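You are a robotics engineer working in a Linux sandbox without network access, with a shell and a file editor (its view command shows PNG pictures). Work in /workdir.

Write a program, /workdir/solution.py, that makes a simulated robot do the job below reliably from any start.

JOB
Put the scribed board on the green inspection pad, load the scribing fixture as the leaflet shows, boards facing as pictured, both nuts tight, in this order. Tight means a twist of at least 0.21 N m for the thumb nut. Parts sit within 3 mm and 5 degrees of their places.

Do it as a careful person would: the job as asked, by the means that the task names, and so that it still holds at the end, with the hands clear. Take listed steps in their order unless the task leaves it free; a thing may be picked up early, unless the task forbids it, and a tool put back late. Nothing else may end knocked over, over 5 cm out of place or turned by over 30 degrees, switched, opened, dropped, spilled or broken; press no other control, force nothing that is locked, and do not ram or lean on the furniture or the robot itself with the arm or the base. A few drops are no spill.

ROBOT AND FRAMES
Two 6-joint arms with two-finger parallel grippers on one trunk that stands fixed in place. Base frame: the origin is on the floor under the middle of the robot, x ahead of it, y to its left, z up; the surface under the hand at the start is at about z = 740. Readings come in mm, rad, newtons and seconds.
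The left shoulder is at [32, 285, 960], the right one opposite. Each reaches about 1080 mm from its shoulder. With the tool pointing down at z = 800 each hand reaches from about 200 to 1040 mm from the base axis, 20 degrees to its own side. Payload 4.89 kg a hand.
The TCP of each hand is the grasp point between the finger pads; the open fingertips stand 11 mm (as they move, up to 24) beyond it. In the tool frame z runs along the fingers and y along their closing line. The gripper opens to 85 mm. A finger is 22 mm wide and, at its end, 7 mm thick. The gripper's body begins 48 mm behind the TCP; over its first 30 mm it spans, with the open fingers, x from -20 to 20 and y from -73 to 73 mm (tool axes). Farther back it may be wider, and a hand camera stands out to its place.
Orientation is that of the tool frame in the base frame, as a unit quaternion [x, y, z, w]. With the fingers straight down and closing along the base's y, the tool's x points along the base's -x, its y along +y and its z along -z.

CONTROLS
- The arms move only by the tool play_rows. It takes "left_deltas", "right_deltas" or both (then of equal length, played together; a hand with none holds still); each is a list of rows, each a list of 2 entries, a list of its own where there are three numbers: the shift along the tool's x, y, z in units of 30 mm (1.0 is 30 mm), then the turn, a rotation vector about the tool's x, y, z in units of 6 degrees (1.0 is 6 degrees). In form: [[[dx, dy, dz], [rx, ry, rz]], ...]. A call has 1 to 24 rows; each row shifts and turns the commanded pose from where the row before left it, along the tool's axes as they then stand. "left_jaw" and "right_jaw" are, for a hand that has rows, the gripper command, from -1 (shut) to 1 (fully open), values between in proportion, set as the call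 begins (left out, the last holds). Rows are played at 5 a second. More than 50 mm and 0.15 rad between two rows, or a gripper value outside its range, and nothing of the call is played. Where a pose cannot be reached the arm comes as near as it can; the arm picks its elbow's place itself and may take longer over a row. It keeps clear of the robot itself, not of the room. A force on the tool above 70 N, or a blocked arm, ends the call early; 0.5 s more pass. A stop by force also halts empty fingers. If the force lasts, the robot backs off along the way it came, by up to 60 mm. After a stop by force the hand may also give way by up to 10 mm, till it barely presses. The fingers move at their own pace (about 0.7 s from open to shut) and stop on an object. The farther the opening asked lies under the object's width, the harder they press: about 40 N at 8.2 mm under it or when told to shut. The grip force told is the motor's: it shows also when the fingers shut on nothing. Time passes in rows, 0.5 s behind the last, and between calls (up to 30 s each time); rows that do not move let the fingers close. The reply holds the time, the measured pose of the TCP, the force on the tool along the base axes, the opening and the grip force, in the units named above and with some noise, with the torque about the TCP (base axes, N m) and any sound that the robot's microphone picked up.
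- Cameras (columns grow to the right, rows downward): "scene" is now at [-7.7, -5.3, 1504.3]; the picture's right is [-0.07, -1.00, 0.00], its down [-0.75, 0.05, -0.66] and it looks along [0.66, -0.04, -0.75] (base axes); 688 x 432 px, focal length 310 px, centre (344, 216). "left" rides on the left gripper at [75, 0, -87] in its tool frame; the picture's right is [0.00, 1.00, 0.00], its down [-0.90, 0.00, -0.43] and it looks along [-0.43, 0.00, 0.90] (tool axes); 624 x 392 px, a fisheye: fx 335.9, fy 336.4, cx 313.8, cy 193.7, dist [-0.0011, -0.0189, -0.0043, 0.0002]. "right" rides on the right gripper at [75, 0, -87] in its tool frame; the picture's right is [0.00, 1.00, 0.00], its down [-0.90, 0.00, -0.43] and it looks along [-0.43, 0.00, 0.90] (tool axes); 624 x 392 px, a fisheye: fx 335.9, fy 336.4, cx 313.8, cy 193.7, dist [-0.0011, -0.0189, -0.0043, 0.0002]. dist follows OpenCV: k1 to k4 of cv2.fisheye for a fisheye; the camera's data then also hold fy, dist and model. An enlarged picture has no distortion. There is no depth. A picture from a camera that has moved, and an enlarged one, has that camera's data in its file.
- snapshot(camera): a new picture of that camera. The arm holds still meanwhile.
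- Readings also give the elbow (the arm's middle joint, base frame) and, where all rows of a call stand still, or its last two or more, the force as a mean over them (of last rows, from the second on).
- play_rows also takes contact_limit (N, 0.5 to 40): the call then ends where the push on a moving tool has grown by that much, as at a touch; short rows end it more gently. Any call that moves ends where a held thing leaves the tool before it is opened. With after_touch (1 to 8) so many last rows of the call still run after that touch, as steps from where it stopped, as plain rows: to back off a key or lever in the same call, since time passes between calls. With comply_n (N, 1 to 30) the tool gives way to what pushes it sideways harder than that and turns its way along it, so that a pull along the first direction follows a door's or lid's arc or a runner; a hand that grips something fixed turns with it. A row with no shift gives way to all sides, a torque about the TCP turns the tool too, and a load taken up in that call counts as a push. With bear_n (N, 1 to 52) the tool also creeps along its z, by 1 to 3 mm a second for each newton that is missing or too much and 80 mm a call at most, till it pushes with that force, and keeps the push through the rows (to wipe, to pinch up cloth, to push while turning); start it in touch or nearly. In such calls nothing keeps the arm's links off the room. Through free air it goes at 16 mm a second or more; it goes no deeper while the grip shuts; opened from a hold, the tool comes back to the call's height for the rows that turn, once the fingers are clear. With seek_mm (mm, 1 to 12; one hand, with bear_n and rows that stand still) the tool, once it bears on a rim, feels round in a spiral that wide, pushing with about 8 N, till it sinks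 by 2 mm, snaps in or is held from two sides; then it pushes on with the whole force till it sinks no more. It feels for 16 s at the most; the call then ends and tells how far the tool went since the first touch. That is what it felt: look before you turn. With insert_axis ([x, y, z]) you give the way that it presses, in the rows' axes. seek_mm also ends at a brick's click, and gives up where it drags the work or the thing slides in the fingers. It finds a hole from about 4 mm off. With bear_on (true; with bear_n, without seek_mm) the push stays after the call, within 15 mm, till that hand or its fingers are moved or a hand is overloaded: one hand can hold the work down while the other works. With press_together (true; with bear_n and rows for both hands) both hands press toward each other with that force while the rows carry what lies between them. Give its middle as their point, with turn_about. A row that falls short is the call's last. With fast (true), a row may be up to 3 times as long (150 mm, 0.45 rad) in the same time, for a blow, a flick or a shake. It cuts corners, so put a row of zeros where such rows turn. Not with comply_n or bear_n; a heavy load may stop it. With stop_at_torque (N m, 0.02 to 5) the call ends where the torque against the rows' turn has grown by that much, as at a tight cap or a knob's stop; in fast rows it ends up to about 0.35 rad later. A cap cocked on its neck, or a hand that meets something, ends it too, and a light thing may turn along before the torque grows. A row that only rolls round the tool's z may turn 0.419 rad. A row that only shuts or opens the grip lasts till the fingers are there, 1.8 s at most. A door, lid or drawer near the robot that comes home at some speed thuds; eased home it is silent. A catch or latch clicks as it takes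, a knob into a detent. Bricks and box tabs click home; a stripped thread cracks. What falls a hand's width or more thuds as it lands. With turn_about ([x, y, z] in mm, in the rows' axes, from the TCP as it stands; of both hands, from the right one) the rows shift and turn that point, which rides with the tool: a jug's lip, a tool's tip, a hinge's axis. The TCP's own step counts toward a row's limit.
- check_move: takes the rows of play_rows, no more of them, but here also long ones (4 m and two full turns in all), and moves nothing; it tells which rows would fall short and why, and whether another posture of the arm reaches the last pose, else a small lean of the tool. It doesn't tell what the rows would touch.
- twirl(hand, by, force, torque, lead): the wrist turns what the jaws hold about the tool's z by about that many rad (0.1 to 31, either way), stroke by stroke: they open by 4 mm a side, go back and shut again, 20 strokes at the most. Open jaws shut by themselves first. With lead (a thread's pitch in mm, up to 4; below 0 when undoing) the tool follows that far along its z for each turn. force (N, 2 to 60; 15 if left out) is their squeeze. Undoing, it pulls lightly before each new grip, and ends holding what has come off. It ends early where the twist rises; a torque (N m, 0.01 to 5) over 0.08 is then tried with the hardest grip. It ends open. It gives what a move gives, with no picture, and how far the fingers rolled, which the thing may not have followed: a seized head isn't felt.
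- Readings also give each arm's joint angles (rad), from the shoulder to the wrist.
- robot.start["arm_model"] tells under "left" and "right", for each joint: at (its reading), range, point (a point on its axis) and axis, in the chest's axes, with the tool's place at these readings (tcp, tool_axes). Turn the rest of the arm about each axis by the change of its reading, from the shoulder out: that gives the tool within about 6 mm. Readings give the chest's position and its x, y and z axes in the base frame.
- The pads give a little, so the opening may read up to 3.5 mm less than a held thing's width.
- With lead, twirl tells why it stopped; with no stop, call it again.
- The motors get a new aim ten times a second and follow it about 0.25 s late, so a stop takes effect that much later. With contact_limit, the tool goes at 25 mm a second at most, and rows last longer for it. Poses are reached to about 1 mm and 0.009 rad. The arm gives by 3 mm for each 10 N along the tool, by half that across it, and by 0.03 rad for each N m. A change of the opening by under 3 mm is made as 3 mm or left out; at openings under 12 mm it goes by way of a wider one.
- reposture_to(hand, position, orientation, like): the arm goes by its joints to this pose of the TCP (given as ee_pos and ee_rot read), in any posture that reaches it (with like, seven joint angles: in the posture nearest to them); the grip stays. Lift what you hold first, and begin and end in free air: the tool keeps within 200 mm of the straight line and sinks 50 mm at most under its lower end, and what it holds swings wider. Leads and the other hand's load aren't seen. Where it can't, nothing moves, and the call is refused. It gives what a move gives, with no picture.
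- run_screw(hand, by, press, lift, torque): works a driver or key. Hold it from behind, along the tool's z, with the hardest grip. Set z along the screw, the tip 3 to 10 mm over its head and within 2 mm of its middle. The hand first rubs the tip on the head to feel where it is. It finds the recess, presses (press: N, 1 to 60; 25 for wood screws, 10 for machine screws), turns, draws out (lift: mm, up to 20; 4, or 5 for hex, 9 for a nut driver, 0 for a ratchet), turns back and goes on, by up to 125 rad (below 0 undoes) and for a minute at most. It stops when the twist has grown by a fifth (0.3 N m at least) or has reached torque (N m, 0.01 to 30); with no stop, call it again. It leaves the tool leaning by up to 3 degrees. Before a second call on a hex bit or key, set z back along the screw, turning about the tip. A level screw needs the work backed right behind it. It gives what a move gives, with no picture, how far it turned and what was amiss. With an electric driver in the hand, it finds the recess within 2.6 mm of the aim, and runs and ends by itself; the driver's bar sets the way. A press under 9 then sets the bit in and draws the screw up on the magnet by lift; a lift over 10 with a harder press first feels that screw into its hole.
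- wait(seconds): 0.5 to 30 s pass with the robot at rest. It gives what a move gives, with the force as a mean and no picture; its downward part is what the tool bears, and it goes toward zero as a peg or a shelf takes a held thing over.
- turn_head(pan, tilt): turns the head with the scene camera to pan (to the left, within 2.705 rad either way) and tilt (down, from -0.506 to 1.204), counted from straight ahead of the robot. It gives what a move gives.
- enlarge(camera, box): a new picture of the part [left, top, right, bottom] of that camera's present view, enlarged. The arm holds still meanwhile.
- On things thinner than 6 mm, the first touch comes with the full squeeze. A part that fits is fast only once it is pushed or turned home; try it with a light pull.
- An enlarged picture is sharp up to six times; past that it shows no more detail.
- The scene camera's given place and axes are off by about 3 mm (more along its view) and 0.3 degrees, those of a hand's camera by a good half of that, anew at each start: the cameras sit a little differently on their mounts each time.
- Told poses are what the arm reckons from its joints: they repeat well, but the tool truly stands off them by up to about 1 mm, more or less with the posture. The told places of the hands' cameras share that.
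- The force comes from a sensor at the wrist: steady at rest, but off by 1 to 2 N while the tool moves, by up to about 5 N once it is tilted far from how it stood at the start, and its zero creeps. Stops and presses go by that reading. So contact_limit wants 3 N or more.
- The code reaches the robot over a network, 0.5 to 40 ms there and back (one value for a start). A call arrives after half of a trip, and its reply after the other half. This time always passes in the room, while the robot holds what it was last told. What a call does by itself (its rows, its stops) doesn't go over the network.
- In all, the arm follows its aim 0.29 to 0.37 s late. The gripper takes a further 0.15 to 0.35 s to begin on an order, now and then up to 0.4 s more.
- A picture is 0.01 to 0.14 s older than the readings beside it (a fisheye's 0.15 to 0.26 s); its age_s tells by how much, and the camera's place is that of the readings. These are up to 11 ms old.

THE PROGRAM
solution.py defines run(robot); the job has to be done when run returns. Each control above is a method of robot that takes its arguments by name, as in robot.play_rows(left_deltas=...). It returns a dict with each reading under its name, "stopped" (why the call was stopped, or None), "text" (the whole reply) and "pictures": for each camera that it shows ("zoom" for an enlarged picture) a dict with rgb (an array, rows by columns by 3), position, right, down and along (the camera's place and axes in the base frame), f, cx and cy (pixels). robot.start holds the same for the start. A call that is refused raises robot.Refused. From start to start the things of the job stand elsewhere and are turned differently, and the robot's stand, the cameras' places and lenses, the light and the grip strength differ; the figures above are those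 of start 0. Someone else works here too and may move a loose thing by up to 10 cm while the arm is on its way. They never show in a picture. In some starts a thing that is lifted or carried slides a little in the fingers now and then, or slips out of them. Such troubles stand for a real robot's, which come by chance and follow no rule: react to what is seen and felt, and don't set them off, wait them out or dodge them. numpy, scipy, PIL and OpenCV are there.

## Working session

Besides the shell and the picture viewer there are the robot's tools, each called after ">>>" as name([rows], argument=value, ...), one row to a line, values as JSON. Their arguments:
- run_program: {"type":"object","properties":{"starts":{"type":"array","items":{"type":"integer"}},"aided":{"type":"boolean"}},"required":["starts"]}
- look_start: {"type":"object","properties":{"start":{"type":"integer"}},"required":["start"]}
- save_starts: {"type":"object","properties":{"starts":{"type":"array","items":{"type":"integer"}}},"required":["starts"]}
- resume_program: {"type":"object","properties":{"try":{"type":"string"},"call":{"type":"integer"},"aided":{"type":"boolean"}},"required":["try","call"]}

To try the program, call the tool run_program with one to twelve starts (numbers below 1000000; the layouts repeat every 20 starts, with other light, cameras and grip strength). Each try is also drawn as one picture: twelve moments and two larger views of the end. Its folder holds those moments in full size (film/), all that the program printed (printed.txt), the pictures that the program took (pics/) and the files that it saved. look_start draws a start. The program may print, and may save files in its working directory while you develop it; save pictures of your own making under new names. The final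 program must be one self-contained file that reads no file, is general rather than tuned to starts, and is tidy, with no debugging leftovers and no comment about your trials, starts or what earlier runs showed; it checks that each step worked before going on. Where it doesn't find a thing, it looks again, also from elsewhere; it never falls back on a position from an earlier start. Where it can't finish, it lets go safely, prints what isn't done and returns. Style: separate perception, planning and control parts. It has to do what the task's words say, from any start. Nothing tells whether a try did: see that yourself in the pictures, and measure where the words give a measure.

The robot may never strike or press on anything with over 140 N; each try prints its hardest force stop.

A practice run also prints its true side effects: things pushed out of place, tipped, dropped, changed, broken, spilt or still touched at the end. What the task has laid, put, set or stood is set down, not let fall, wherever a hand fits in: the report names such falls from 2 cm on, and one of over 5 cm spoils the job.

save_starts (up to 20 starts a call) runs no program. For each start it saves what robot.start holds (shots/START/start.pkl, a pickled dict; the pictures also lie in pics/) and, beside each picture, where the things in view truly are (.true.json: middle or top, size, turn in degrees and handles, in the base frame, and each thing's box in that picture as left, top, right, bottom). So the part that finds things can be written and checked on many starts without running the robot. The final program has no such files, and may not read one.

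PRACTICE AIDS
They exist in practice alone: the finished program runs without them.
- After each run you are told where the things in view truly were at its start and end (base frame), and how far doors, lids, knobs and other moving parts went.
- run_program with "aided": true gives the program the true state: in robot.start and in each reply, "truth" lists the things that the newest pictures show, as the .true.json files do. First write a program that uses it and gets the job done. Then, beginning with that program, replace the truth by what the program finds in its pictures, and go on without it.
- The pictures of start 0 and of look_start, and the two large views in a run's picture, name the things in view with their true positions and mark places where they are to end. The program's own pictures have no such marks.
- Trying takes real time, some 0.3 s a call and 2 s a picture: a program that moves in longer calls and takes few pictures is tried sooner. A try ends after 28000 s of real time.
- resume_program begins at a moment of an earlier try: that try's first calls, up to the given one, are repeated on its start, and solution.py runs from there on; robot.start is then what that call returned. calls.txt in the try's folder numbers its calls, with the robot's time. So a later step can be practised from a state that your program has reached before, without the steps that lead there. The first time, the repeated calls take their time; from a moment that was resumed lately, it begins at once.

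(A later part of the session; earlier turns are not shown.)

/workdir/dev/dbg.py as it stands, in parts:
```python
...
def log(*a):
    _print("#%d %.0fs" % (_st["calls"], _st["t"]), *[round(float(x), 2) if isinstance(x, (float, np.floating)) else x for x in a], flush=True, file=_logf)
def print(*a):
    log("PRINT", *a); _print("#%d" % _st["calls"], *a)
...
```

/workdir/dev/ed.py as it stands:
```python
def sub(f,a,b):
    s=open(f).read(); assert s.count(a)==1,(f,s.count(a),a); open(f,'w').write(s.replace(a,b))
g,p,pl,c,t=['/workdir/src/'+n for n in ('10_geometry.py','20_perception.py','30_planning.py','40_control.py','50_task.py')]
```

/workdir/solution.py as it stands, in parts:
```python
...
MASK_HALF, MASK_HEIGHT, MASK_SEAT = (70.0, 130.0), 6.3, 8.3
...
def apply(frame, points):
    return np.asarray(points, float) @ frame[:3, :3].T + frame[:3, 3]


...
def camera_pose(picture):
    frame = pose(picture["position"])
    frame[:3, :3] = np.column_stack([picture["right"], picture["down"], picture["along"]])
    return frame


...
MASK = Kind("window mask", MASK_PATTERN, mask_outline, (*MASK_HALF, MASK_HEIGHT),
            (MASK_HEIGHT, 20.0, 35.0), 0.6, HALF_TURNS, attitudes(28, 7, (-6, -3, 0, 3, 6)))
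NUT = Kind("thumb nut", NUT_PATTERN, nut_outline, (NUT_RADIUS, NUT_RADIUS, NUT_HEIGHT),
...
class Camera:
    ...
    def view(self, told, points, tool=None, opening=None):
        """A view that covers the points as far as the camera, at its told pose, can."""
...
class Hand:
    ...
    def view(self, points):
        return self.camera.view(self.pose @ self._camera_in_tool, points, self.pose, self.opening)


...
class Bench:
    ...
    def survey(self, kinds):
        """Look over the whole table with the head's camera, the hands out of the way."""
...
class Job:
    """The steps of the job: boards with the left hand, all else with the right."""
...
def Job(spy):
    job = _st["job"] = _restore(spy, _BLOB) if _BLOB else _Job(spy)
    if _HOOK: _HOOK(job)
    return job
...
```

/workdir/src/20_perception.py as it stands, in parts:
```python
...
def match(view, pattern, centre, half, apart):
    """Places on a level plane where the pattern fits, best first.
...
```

View /workdir/runs/032_start27/film.png

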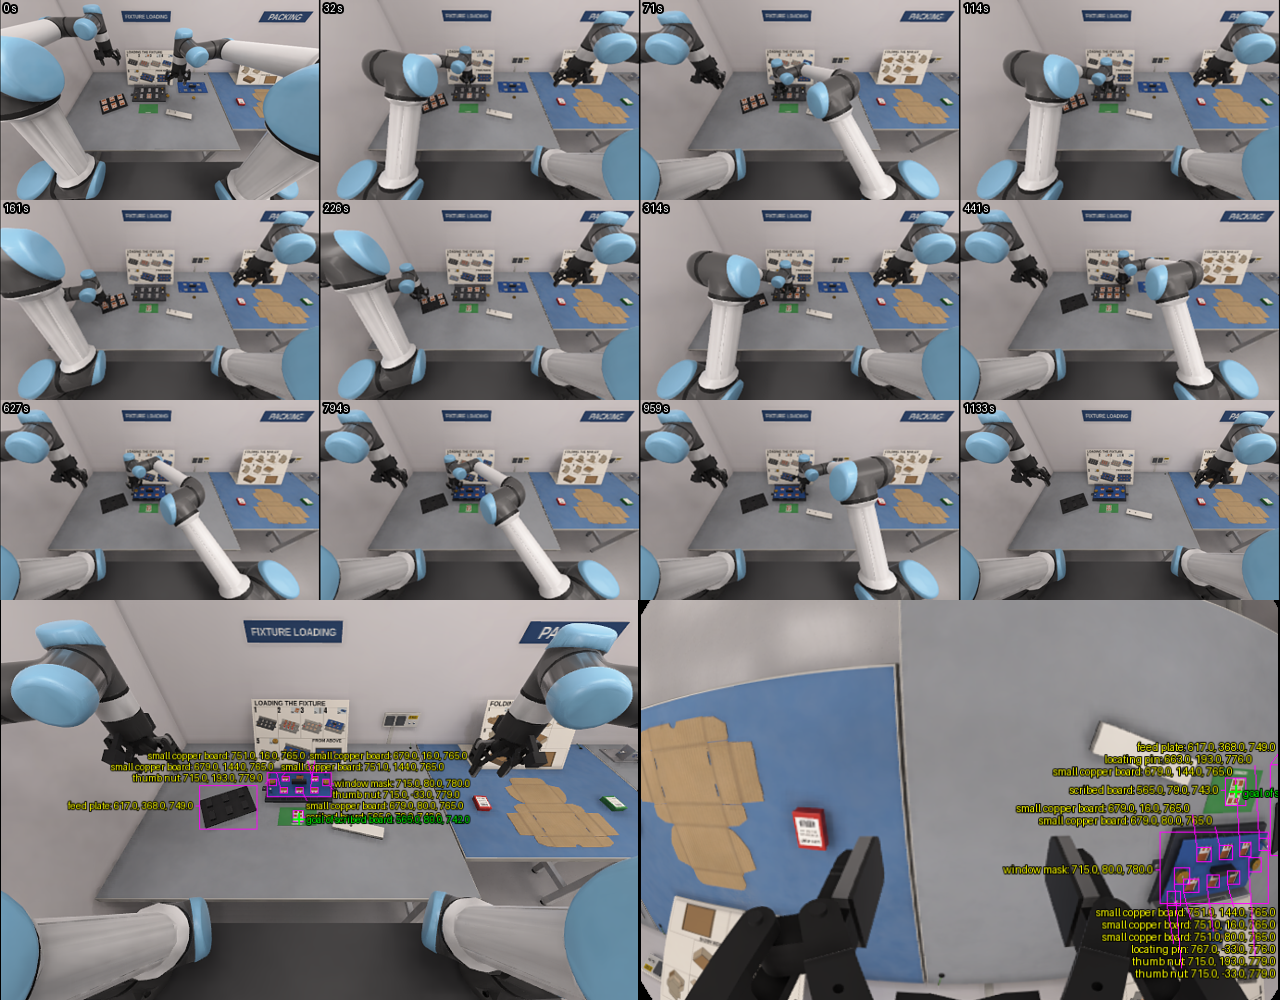

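```bash
cd /workdir && python3 - <<'EOF'
import glob,re,collections
for kind in ('mask','board','nut','pin'):
    vals=[]
    for f in sorted(glob.glob('runs/0[12][0-9]_*/log.txt')+glob.glob('runs/03*/log.txt')):
        for l in open(f):
            m=re.match(r'#(\d+) \d+s measure %s (\S+).*\[([0-9., ]+)\] tool'%kind,l)
            if m and m.group(2)!='None':
                vals.append((max(float(x) for x in m.group(3).split(',')),f.split('/')[1],m.group(1)))
    vals.sort()
    print(kind,len(vals),vals[:14], [vals[int(len(vals)*q)][0] for q in (0.01,0.05,0.25,0.5)])
vals=[]
for f in sorted(glob.glob('runs/0[12][0-9]_*/log.txt')+glob.glob('runs/03*/log.txt')):
    for l in open(f):
        if 'recognise mask' in l:
            for s in re.findall(r"\] ([01]\.\d\d)'",l)[:1]: vals.append((float(s),f.split('/')[1],l.split()[0]))
print(sorted(vals)[:30],len(vals))
EOF
```

```text
mask 168 [(0.63, '032_start27', '363'), (0.94, '012_start1', '339'), (0.94, '012_start1', '342'), (0.94, '016_start14', '394'), (0.94, '016_start14', '404'), (0.94, '020_start22', '392'), (0.94, '020_start22', '399'), (0.94, '020_start28', '413'), (0.94, '020_start28', '422'), (0.94, '020_start36', '430'), (0.94, '020_start36', '439'), (0.94, '027_start13', '364'), (0.94, '027_start2', '455'), (0.94, '027_start8', '425')] [0.94, 0.94, 0.96, 1.0]
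board 1861 [(0.9, '011_start1', '117'), (0.96, '011_start1', '193'), (0.97, '011_start1', '123'), (0.97, '012_start1', '134'), (0.97, '012_start1', '137'), (0.97, '012_start1', '191'), (0.97, '012_start1', '200'), (0.97, '012_start1', '225'), (0.99, '011_start1', '114'), (0.99, '011_start1', '169'), (0.99, '027_start2', '165'), (0.99, '027_start2', '193'), (0.99, '029_start26', '117'), (1.0, '011_start1', '101')] [1.0, 1.0, 1.0, 1.0]
nut 937 [(0.7, '027_start9', '512'), (0.71, '027_start13', '582'), (0.72, '029_start35', '453'), (0.73, '032_start35', '491'), (0.74, '027_start8', '487'), (0.74, '029_start38', '450'), (0.78, '012_start1', '432'), (0.78, '012_start3', '423'), (0.78, '016_start16', '413'), (0.79, '012_start1', '432'), (0.79, '020_start28', '510'), (0.79, '020_start28', '510'), (0.79, '029_start30', '497'), (0.79, '029_start33', '549')] [0.79, 0.82, 0.87, 0.91]
pin 466 [(0.42, '021_start17', '672'), (0.43, '021_start13', '637'), (0.48, '021_start13', '612'), (0.51, '022_start17', '392'), (0.57, '021_start10', '586'), (0.59, '021_start10', '1262'), (0.61, '021_start17', '624'), (0.62, '021_start17', '484'), (0.64, '021_start10', '895'), (0.65, '021_start10', '615'), (0.67, '025_start7', '526'), (0.68, '021_start10', '467'), (0.68, '027_start9', '318'), (0.69, '018_start5', '337')] [0.57, 0.71, 0.78, 0.84]
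[(0.28, '029_start26', '#286'), (0.32, '029_start31', '#288'), (0.32, '032_start26', '#288'), (0.35, '032_start31', '#298'), (0.41, '025_start7', '#544'), (0.44, '027_start8', '#345'), (0.44, '029_start35', '#318'), (0.45, '032_start35', '#321'), (0.51, '027_start9', '#305'), (0.59, '027_start8', '#319'), (0.61, '029_start35', '#290'), (0.62, '032_start35', '#290'), (0.66, '029_start32', '#325'), (0.73, '029_start29', '#349'), (0.73, '032_start37', '#292'), (0.74, '029_start37', '#296'), (0.94, '029_start37', '#366'), (0.97, '032_start31', '#376'), (0.99, '020_start36', '#419'), (0.99, '029_start29', '#419'), (0.99, '029_start31', '#364'), (0.99, '029_start35', '#360'), (0.99, '029_start39', '#358'), (1.0, '020_start22', '#378'), (1.0, '020_start24', '#425'), (1.0, '020_start28', '#401'), (1.0, '027_start13', '#351'), (1.0, '027_start13', '#378'), (1.0, '027_start2', '#402'), (1.0, '027_start2', '#426')] 52
```

```bash
cd /workdir && python3 - <<'EOF'
import sys; sys.path.insert(0,'dev')
from ed import *
sub(p,"(MASK_HEIGHT, 20.0, 35.0), 0.6,","(MASK_HEIGHT, 20.0, 35.0), 0.75,")
EOF
cat src/*.py > solution.py; cat >> solution.py <<'EOF'

def run(robot):
    job = Job(robot)
    job.bench.survey(())
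    cam = job.bench.camera
    pts = apply(job.bench.fixture, [(x, y, z) for x, z in ((160, -24), (290, 250)) for y in (-210, 260)])
    v = cam.view(camera_pose(cam.lens), pts)
    cv2.imwrite("leaflet.png", v.lens["rgb"][..., ::-1])
EOF
```

```text
(no output)
```

>>> run_program(starts=[0,1,2,3,4,5,6,7,8,9], aided=true)

```text
start 0: the program ran to its end; ended at 6 s after 8 calls; force stops 0; side effects: none; picture: runs/033_start0/film.png
truly, at the start (base frame, mm): scribed board middle [629.0, -20.0, 765.0], turned -90.0 degrees; green inspection pad top [515.0, -20.0, 742.0], turned 90.0 degrees; small copper board middle [677.0, 386.0, 759.0], turned -113.0 degrees; small copper board middle [650.0, 328.0, 759.0], turned 63.0 degrees; small copper board middle [623.0, 270.0, 759.0], turned -118.0 degrees; small copper board middle [611.0, 416.0, 759.0], turned 68.0 degrees; small copper board middle [585.0, 358.0, 759.0], turned -114.0 degrees; small copper board middle [558.0, 300.0, 759.0], turned 62.0 degrees; window mask middle [794.0, -439.0, 755.0], turned -45.0 degrees; locating pin middle [546.0, -193.0, 766.0], turned 66.0 degrees; locating pin middle [528.0, -234.0, 766.0], turned 66.0 degrees; thumb nut middle [719.0, -244.0, 747.0], turned -32.0 degrees; thumb nut middle [540.0, -125.0, 747.0], turned 10.0 degrees; pin holder middle [517.0, -259.0, 748.0], turned -114.0 degrees; feed plate middle [617.0, 343.0, 749.0], turned -115.0 degrees; leaflet middle [879.0, -12.0, 873.0], turned -90.0 degrees
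truly, at the end (base frame, mm): scribed board middle [629.0, -20.0, 765.0], turned -90.0 degrees; green inspection pad top [515.0, -20.0, 742.0], turned 90.0 degrees; small copper board middle [677.0, 386.0, 759.0], turned -113.0 degrees; small copper board middle [650.0, 328.0, 759.0], turned 63.0 degrees; small copper board middle [623.0, 270.0, 759.0], turned -118.0 degrees; small copper board middle [611.0, 416.0, 759.0], turned 68.0 degrees; small copper board middle [585.0, 358.0, 759.0], turned -114.0 degrees; small copper board middle [558.0, 300.0, 759.0], turned 62.0 degrees; window mask middle [794.0, -439.0, 755.0], turned -45.0 degrees; locating pin middle [546.0, -193.0, 766.0], turned 66.0 degrees; locating pin middle [528.0, -234.0, 766.0], turned 66.0 degrees; thumb nut middle [719.0, -244.0, 747.0], turned -32.0 degrees; thumb nut middle [540.0, -125.0, 747.0], turned 10.0 degrees; pin holder middle [517.0, -259.0, 748.0], turned -114.0 degrees; feed plate middle [617.0, 343.0, 749.0], turned -115.0 degrees

start 1: the program ran to its end; ended at 6 s after 8 calls; force stops 0; side effects: none; picture: runs/033_start1/film.png
truly, at the start (base frame, mm): scribed board middle [679.0, 30.0, 765.0], turned -90.0 degrees; green inspection pad top [565.0, 30.0, 742.0], turned 90.0 degrees; small copper board middle [682.0, 364.0, 759.0], turned -91.0 degrees; small copper board middle [679.0, 300.0, 759.0], turned 85.0 degrees; small copper board middle [676.0, 236.0, 759.0], turned -96.0 degrees; small copper board middle [610.0, 368.0, 759.0], turned 90.0 degrees; small copper board middle [607.0, 304.0, 759.0], turned -92.0 degrees; small copper board middle [604.0, 240.0, 759.0], turned 84.0 degrees; window mask middle [792.0,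 -339.0, 755.0], turned 109.0 degrees; locating pin middle [447.0, -150.0, 766.0], turned 115.0 degrees; locating pin middle [466.0, -190.0, 766.0], turned 115.0 degrees; thumb nut middle [691.0, -157.0, 747.0], turned -71.0 degrees; thumb nut middle [751.0, -146.0, 747.0], turned -94.0 degrees; feed plate middle [643.0, 302.0, 749.0], turned -93.0 degrees; pin holder middle [478.0, -215.0, 748.0], turned -65.0 degrees
truly, at the end (base frame, mm): scribed board middle [679.0, 30.0, 765.0], turned -90.0 degrees; green inspection pad top [565.0, 30.0, 742.0], turned 90.0 degrees; small copper board middle [682.0, 364.0, 759.0], turned -91.0 degrees; small copper board middle [679.0, 300.0, 759.0], turned 85.0 degrees; small copper board middle [676.0, 236.0, 759.0], turned -96.0 degrees; small copper board middle [610.0, 368.0, 759.0], turned 90.0 degrees; small copper board middle [607.0, 304.0, 759.0], turned -92.0 degrees; small copper board middle [604.0, 240.0, 759.0], turned 84.0 degrees; window mask middle [792.0, -339.0, 755.0], turned 109.0 degrees; locating pin middle [447.0, -150.0, 766.0], turned 115.0 degrees; locating pin middle [466.0, -190.0, 766.0], turned 115.0 degrees; thumb nut middle [691.0, -157.0, 747.0], turned -71.0 degrees; thumb nut middle [751.0, -146.0, 747.0], turned -94.0 degrees; pin holder middle [478.0, -215.0, 748.0], turned -65.0 degrees; feed plate middle [643.0, 302.0, 749.0], turned -93.0 degrees

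start 2: the program ran to its end; ended at 6 s after 8 calls; force stops 0; side effects: none; picture: runs/033_start2/film.png
truly, at the start (base frame, mm): scribed board middle [679.0, 30.0, 765.0], turned -90.0 degrees; green inspection pad top [565.0, 30.0, 742.0], turned 90.0 degrees; small copper board middle [673.0, 342.0, 759.0], turned -119.0 degrees; small copper board middle [640.0, 287.0, 759.0], turned 57.0 degrees; small copper board middle [607.0, 232.0, 759.0], turned -124.0 degrees; small copper board middle [611.0, 379.0, 759.0], turned 62.0 degrees; small copper board middle [578.0, 324.0, 759.0], turned -120.0 degrees; small copper board middle [545.0, 269.0, 759.0], turned 56.0 degrees; window mask middle [865.0, -351.0, 755.0], turned 123.0 degrees; locating pin middle [607.0, -133.0, 766.0], turned 111.0 degrees; locating pin middle [623.0, -175.0, 766.0], turned 111.0 degrees; thumb nut middle [741.0, -78.0, 761.0], turned -73.0 degrees; thumb nut middle [638.0, -310.0, 747.0], turned 12.0 degrees; pin holder middle [633.0, -200.0, 748.0], turned -69.0 degrees; feed plate middle [609.0, 306.0, 749.0], turned -121.0 degrees; leaflet middle [924.0, 58.0, 873.0], turned -88.0 degrees
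truly, at the end (base frame, mm): scribed board middle [679.0, 30.0, 765.0], turned -90.0 degrees; green inspection pad top [565.0, 30.0, 742.0], turned 90.0 degrees; small copper board middle [673.0, 342.0, 759.0], turned -119.0 degrees; small copper board middle [640.0, 287.0, 759.0], turned 57.0 degrees; small copper board middle [607.0, 232.0, 759.0], turned -124.0 degrees; small copper board middle [611.0, 379.0, 759.0], turned 62.0 degrees; small copper board middle [578.0, 324.0, 759.0], turned -120.0 degrees; small copper board middle [545.0, 269.0, 759.0], turned 56.0 degrees; window mask middle [865.0, -351.0, 755.0], turned 123.0 degrees; locating pin middle [607.0, -133.0, 766.0], turned 111.0 degrees; locating pin middle [623.0, -175.0, 766.0], turned 111.0 degrees; thumb nut middle [741.0, -78.0, 761.0], turned -73.0 degrees; thumb nut middle [638.0, -310.0, 747.0], turned 12.0 degrees; feed plate middle [609.0, 306.0, 749.0], turned -121.0 degrees

start 3: the program ran to its end; ended at 6 s after 8 calls; force stops 0; side effects: none; picture: runs/033_start3/film.png
truly, at the start (base frame, mm): scribed board middle [729.0, -20.0, 765.0], turned -90.0 degrees; green inspection pad top [615.0, -20.0, 742.0], turned 90.0 degrees; small copper board middle [694.0, 358.0, 759.0], turned -106.0 degrees; small copper board middle [674.0, 298.0, 759.0], turned 70.0 degrees; small copper board middle [653.0, 237.0, 759.0], turned -111.0 degrees; small copper board middle [626.0, 381.0, 759.0], turned 75.0 degrees; small copper board middle [605.0, 320.0, 759.0], turned -107.0 degrees; small copper board middle [585.0, 260.0, 759.0], turned 69.0 degrees; window mask middle [908.0, -387.0, 755.0], turned 109.0 degrees; locating pin middle [550.0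, -146.0, 766.0], turned 104.0 degrees; locating pin middle [561.0, -190.0, 766.0], turned 104.0 degrees; thumb nut middle [652.0, -395.0, 747.0], turned 85.0 degrees; thumb nut middle [550.0, -353.0, 747.0], turned -126.0 degrees; feed plate middle [640.0, 309.0, 749.0], turned -108.0 degrees; pin holder middle [568.0, -216.0, 748.0], turned -76.0 degrees; leaflet middle [971.0, 100.0, 873.0], turned -85.0 degrees
truly, at the end (base frame, mm): scribed board middle [729.0, -20.0, 765.0], turned -90.0 degrees; green inspection pad top [615.0, -20.0, 742.0], turned 90.0 degrees; small copper board middle [694.0, 358.0, 759.0], turned -106.0 degrees; small copper board middle [674.0, 298.0, 759.0], turned 70.0 degrees; small copper board middle [653.0, 237.0, 759.0], turned -111.0 degrees; small copper board middle [626.0, 381.0, 759.0], turned 75.0 degrees; small copper board middle [605.0, 320.0, 759.0], turned -107.0 degrees; small copper board middle [585.0, 260.0, 759.0], turned 69.0 degrees; window mask middle [908.0, -387.0, 755.0], turned 109.0 degrees; locating pin middle [550.0, -146.0, 766.0], turned 104.0 degrees; locating pin middle [561.0, -190.0, 766.0], turned 104.0 degrees; thumb nut middle [652.0, -395.0, 747.0], turned 85.0 degrees; thumb nut middle [550.0, -353.0, 747.0], turned -126.0 degrees; feed plate middle [640.0, 309.0, 749.0], turned -108.0 degrees; pin holder middle [568.0, -216.0, 748.0], turned -76.0 degrees

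start 4: the program ran to its end; ended at 6 s after 8 calls; force stops 0; side effects: none; picture: runs/033_start4/film.png
truly, at the start (base frame, mm): scribed board middle [729.0, -20.0, 765.0], turned -90.0 degrees; green inspection pad top [615.0, -20.0, 742.0], turned 90.0 degrees; small copper board middle [828.0, 320.0, 759.0], turned -88.0 degrees; small copper board middle [829.0, 256.0, 759.0], turned 88.0 degrees; small copper board middle [829.0, 192.0, 759.0], turned -93.0 degrees; small copper board middle [756.0, 319.0, 759.0], turned 93.0 degrees; small copper board middle [757.0, 255.0, 759.0], turned -89.0 degrees; small copper board middle [757.0, 191.0, 759.0], turned 87.0 degrees; window mask middle [902.0, -395.0, 755.0], turned 138.0 degrees; locating pin middle [602.0, -188.0, 766.0], turned 51.0 degrees; locating pin middle [574.0, -224.0, 766.0], turned 51.0 degrees; thumb nut middle [808.0, 10.0, 761.0], turned -78.0 degrees; thumb nut middle [660.0, -409.0, 747.0], turned -147.0 degrees; pin holder middle [557.0, -245.0, 748.0], turned -129.0 degrees; feed plate middle [793.0, 255.0, 749.0], turned -90.0 degrees; leaflet middle [986.0, 39.0, 873.0], turned -88.0 degrees
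truly, at the end (base frame, mm): scribed board middle [729.0, -20.0, 765.0], turned -90.0 degrees; green inspection pad top [615.0, -20.0, 742.0], turned 90.0 degrees; small copper board middle [828.0, 320.0, 759.0], turned -88.0 degrees; small copper board middle [829.0, 256.0, 759.0], turned 88.0 degrees; small copper board middle [829.0, 192.0, 759.0], turned -93.0 degrees; small copper board middle [756.0, 319.0, 759.0], turned 93.0 degrees; small copper board middle [757.0, 255.0, 759.0], turned -89.0 degrees; small copper board middle [757.0, 191.0, 759.0], turned 87.0 degrees; window mask middle [902.0, -395.0, 755.0], turned 138.0 degrees; locating pin middle [602.0, -188.0, 766.0], turned 51.0 degrees; locating pin middle [574.0, -224.0, 766.0], turned 51.0 degrees; thumb nut middle [808.0, 10.0, 761.0], turned -78.0 degrees; thumb nut middle [660.0, -409.0, 747.0], turned -147.0 degrees; pin holder middle [557.0, -245.0, 748.0], turned -129.0 degrees

start 5: the program ran to its end; ended at 6 s after 8 calls; force stops 0; side effects: none; picture: runs/033_start5/film.png
truly, at the start (base frame, mm): scribed board middle [629.0, -20.0, 765.0], turned -90.0 degrees; green inspection pad top [515.0, -20.0, 742.0], turned 90.0 degrees; small copper board middle [619.0, 363.0, 759.0], turned -87.0 degrees; small copper board middle [620.0, 299.0, 759.0], turned 89.0 degrees; small copper board middle [620.0, 235.0, 759.0], turned -92.0 degrees; small copper board middle [547.0, 363.0, 759.0], turned 94.0 degrees; small copper board middle [548.0, 299.0, 759.0], turned -88.0 degrees; small copper board middle [548.0, 235.0, 759.0], turned 88.0 degrees; window mask middle [759.0, -395.0, 755.0], turned -43.0 degrees; locating pin middle [524.0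, -175.0, 766.0], turned 91.0 degrees; locating pin middle [525.0, -220.0, 766.0], turned 91.0 degrees; thumb nut middle [645.0, -141.0, 761.0], turned 116.0 degrees; thumb nut middle [460.0, -211.0, 747.0], turned -58.0 degrees; feed plate middle [584.0, 299.0, 749.0], turned -89.0 degrees; pin holder middle [525.0, -247.0, 748.0], turned -89.0 degrees; leaflet middle [897.0, -23.0, 873.0], turned -89.0 degrees
truly, at the end (base frame, mm): scribed board middle [629.0, -20.0, 765.0], turned -90.0 degrees; green inspection pad top [515.0, -20.0, 742.0], turned 90.0 degrees; small copper board middle [619.0, 363.0, 759.0], turned -87.0 degrees; small copper board middle [620.0, 299.0, 759.0], turned 89.0 degrees; small copper board middle [620.0, 235.0, 759.0], turned -92.0 degrees; small copper board middle [547.0, 363.0, 759.0], turned 94.0 degrees; small copper board middle [548.0, 299.0, 759.0], turned -88.0 degrees; small copper board middle [548.0, 235.0, 759.0], turned 88.0 degrees; window mask middle [759.0, -395.0, 755.0], turned -43.0 degrees; locating pin middle [524.0, -175.0, 766.0], turned 91.0 degrees; locating pin middle [525.0, -220.0, 766.0], turned 91.0 degrees; thumb nut middle [645.0, -141.0, 761.0], turned 116.0 degrees; thumb nut middle [460.0, -211.0, 747.0], turned -58.0 degrees; feed plate middle [584.0, 299.0, 749.0], turned -89.0 degrees; pin holder middle [525.0, -247.0, 748.0], turned -89.0 degrees

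start 6: the program ran to its end; ended at 6 s after 8 calls; force stops 0; side effects: none; picture: runs/033_start6/film.png
truly, at the start (base frame, mm): scribed board middle [679.0, 30.0, 765.0], turned -90.0 degrees; green inspection pad top [565.0, 30.0, 742.0], turned 90.0 degrees; small copper board middle [648.0, 326.0, 759.0], turned -112.0 degrees; small copper board middle [622.0, 268.0, 759.0], turned 64.0 degrees; small copper board middle [596.0, 209.0, 759.0], turned -117.0 degrees; small copper board middle [582.0, 355.0, 759.0], turned 69.0 degrees; small copper board middle [556.0, 297.0, 759.0], turned -113.0 degrees; small copper board middle [530.0, 238.0, 759.0], turned 63.0 degrees; window mask middle [821.0, -336.0, 755.0], turned 59.0 degrees; locating pin middle [591.0, -163.0, 766.0], turned 94.0 degrees; locating pin middle [594.0, -208.0, 766.0], turned 94.0 degrees; thumb nut middle [533.0, -117.0, 747.0], turned -136.0 degrees; thumb nut middle [518.0, -229.0, 747.0], turned -21.0 degrees; pin holder middle [596.0, -235.0, 748.0], turned -86.0 degrees; feed plate middle [589.0, 282.0, 749.0], turned -114.0 degrees; leaflet middle [927.0, 53.0, 873.0], turned -87.0 degrees
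truly, at the end (base frame, mm): scribed board middle [679.0, 30.0, 765.0], turned -90.0 degrees; green inspection pad top [565.0, 30.0, 742.0], turned 90.0 degrees; small copper board middle [648.0, 326.0, 759.0], turned -112.0 degrees; small copper board middle [622.0, 268.0, 759.0], turned 64.0 degrees; small copper board middle [596.0, 209.0, 759.0], turned -117.0 degrees; small copper board middle [582.0, 355.0, 759.0], turned 69.0 degrees; small copper board middle [556.0, 297.0, 759.0], turned -113.0 degrees; small copper board middle [530.0, 238.0, 759.0], turned 63.0 degrees; window mask middle [821.0, -336.0, 755.0], turned 59.0 degrees; locating pin middle [591.0, -163.0, 766.0], turned 94.0 degrees; locating pin middle [594.0, -208.0, 766.0], turned 94.0 degrees; thumb nut middle [533.0, -117.0, 747.0], turned -136.0 degrees; thumb nut middle [518.0, -229.0, 747.0], turned -21.0 degrees; feed plate middle [589.0, 282.0, 749.0], turned -114.0 degrees; pin holder middle [596.0, -235.0, 748.0], turned -86.0 degrees

start 7: the program ran to its end; ended at 6 s after 8 calls; force stops 0; side effects: none; picture: runs/033_start7/film.png
truly, at the start (base frame, mm): scribed board middle [679.0, 80.0, 765.0], turned -90.0 degrees; green inspection pad top [565.0, 80.0, 742.0], turned 90.0 degrees; small copper board middle [621.0, 441.0, 759.0], turned -62.0 degrees; small copper board middle [649.0, 384.0, 759.0], turned 114.0 degrees; small copper board middle [677.0, 326.0, 759.0], turned -67.0 degrees; small copper board middle [556.0, 410.0, 759.0], turned 119.0 degrees; small copper board middle [584.0, 352.0, 759.0], turned -63.0 degrees; small copper board middle [612.0, 295.0, 759.0], turned 113.0 degrees; window mask middle [805.0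, -306.0, 755.0], turned 90.0 degrees; locating pin middle [522.0, -81.0, 766.0], turned 75.0 degrees; locating pin middle [511.0, -125.0, 766.0], turned 75.0 degrees; thumb nut middle [694.0, -78.0, 747.0], turned -117.0 degrees; thumb nut middle [673.0, -297.0, 747.0], turned -16.0 degrees; pin holder middle [504.0, -151.0, 748.0], turned -105.0 degrees; feed plate middle [617.0, 368.0, 749.0], turned -64.0 degrees
truly, at the end (base frame, mm): scribed board middle [679.0, 80.0, 765.0], turned -90.0 degrees; green inspection pad top [565.0, 80.0, 742.0], turned 90.0 degrees; small copper board middle [621.0, 441.0, 759.0], turned -62.0 degrees; small copper board middle [649.0, 384.0, 759.0], turned 114.0 degrees; small copper board middle [677.0, 326.0, 759.0], turned -67.0 degrees; small copper board middle [556.0, 410.0, 759.0], turned 119.0 degrees; small copper board middle [584.0, 352.0, 759.0], turned -63.0 degrees; small copper board middle [612.0, 295.0, 759.0], turned 113.0 degrees; window mask middle [805.0, -306.0, 755.0], turned 90.0 degrees; locating pin middle [522.0, -81.0, 766.0], turned 75.0 degrees; locating pin middle [511.0, -125.0, 766.0], turned 75.0 degrees; thumb nut middle [694.0, -78.0, 747.0], turned -117.0 degrees; thumb nut middle [673.0, -297.0, 747.0], turned -16.0 degrees; feed plate middle [617.0, 368.0, 749.0], turned -64.0 degrees

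start 8: the program ran to its end; ended at 6 s after 8 calls; force stops 0; side effects: none; picture: runs/033_start8/film.png
truly, at the start (base frame, mm): scribed board middle [629.0, -20.0, 765.0], turned -90.0 degrees; green inspection pad top [515.0, -20.0, 742.0], turned 90.0 degrees; small copper board middle [658.0, 376.0, 759.0], turned -67.0 degrees; small copper board middle [680.0, 316.0, 759.0], turned 109.0 degrees; small copper board middle [703.0, 256.0, 759.0], turned -72.0 degrees; small copper board middle [590.0, 350.0, 759.0], turned 114.0 degrees; small copper board middle [613.0, 290.0, 759.0], turned -68.0 degrees; small copper board middle [636.0, 230.0, 759.0], turned 108.0 degrees; window mask middle [744.0, -349.0, 755.0], turned 150.0 degrees; locating pin middle [515.0, -239.0, 766.0], turned 90.0 degrees; locating pin middle [515.0, -284.0, 766.0], turned 90.0 degrees; thumb nut middle [645.0, -125.0, 761.0], turned -6.0 degrees; thumb nut middle [451.0, -330.0, 747.0], turned -94.0 degrees; pin holder middle [515.0, -311.0, 748.0], turned -90.0 degrees; feed plate middle [647.0, 303.0, 749.0], turned -69.0 degrees; leaflet middle [878.0, 40.0, 873.0], turned -88.0 degrees
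truly, at the end (base frame, mm): scribed board middle [629.0, -20.0, 765.0], turned -90.0 degrees; green inspection pad top [515.0, -20.0, 742.0], turned 90.0 degrees; small copper board middle [658.0, 376.0, 759.0], turned -67.0 degrees; small copper board middle [680.0, 316.0, 759.0], turned 109.0 degrees; small copper board middle [703.0, 256.0, 759.0], turned -72.0 degrees; small copper board middle [590.0, 350.0, 759.0], turned 114.0 degrees; small copper board middle [613.0, 290.0, 759.0], turned -68.0 degrees; small copper board middle [636.0, 230.0, 759.0], turned 108.0 degrees; window mask middle [744.0, -349.0, 755.0], turned 150.0 degrees; locating pin middle [515.0, -239.0, 766.0], turned 90.0 degrees; locating pin middle [515.0, -284.0, 766.0], turned 90.0 degrees; thumb nut middle [645.0, -125.0, 761.0], turned -6.0 degrees; thumb nut middle [451.0, -330.0, 747.0], turned -94.0 degrees; pin holder middle [515.0, -311.0, 748.0], turned -90.0 degrees; feed plate middle [647.0, 303.0, 749.0], turned -69.0 degrees

start 9: the program ran to its end; ended at 6 s after 8 calls; force stops 0; side effects: none; picture: runs/033_start9/film.png
truly, at the start (base frame, mm): scribed board middle [629.0, -20.0, 765.0], turned -90.0 degrees; green inspection pad top [515.0, -20.0, 742.0], turned 90.0 degrees; small copper board middle [650.0, 409.0, 759.0], turned -60.0 degrees; small copper board middle [680.0, 352.0, 759.0], turned 116.0 degrees; small copper board middle [710.0, 296.0, 759.0], turned -65.0 degrees; small copper board middle [586.0, 374.0, 759.0], turned 121.0 degrees; small copper board middle [616.0, 318.0, 759.0], turned -61.0 degrees; small copper board middle [647.0, 262.0, 759.0], turned 115.0 degrees; window mask middle [743.0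, -425.0, 755.0], turned -102.0 degrees; locating pin middle [583.0, -239.0, 766.0], turned 81.0 degrees; locating pin middle [577.0, -283.0, 766.0], turned 81.0 degrees; thumb nut middle [501.0, -361.0, 747.0], turned 173.0 degrees; thumb nut middle [482.0, -113.0, 747.0], turned -172.0 degrees; pin holder middle [573.0, -310.0, 748.0], turned -99.0 degrees; feed plate middle [648.0, 335.0, 749.0], turned -62.0 degrees; leaflet middle [879.0, -14.0, 873.0], turned -88.0 degrees
truly, at the end (base frame, mm): scribed board middle [629.0, -20.0, 765.0], turned -90.0 degrees; green inspection pad top [515.0, -20.0, 742.0], turned 90.0 degrees; small copper board middle [650.0, 409.0, 759.0], turned -60.0 degrees; small copper board middle [680.0, 352.0, 759.0], turned 116.0 degrees; small copper board middle [710.0, 296.0, 759.0], turned -65.0 degrees; small copper board middle [586.0, 374.0, 759.0], turned 121.0 degrees; small copper board middle [616.0, 318.0, 759.0], turned -61.0 degrees; small copper board middle [647.0, 262.0, 759.0], turned 115.0 degrees; window mask middle [743.0, -425.0, 755.0], turned -102.0 degrees; locating pin middle [583.0, -239.0, 766.0], turned 81.0 degrees; locating pin middle [577.0, -283.0, 766.0], turned 81.0 degrees; thumb nut middle [501.0, -361.0, 747.0], turned 173.0 degrees; thumb nut middle [482.0, -113.0, 747.0], turned -172.0 degrees; pin holder middle [573.0, -310.0, 748.0], turned -99.0 degrees; feed plate middle [648.0, 335.0, 749.0], turned -62.0 degrees
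```

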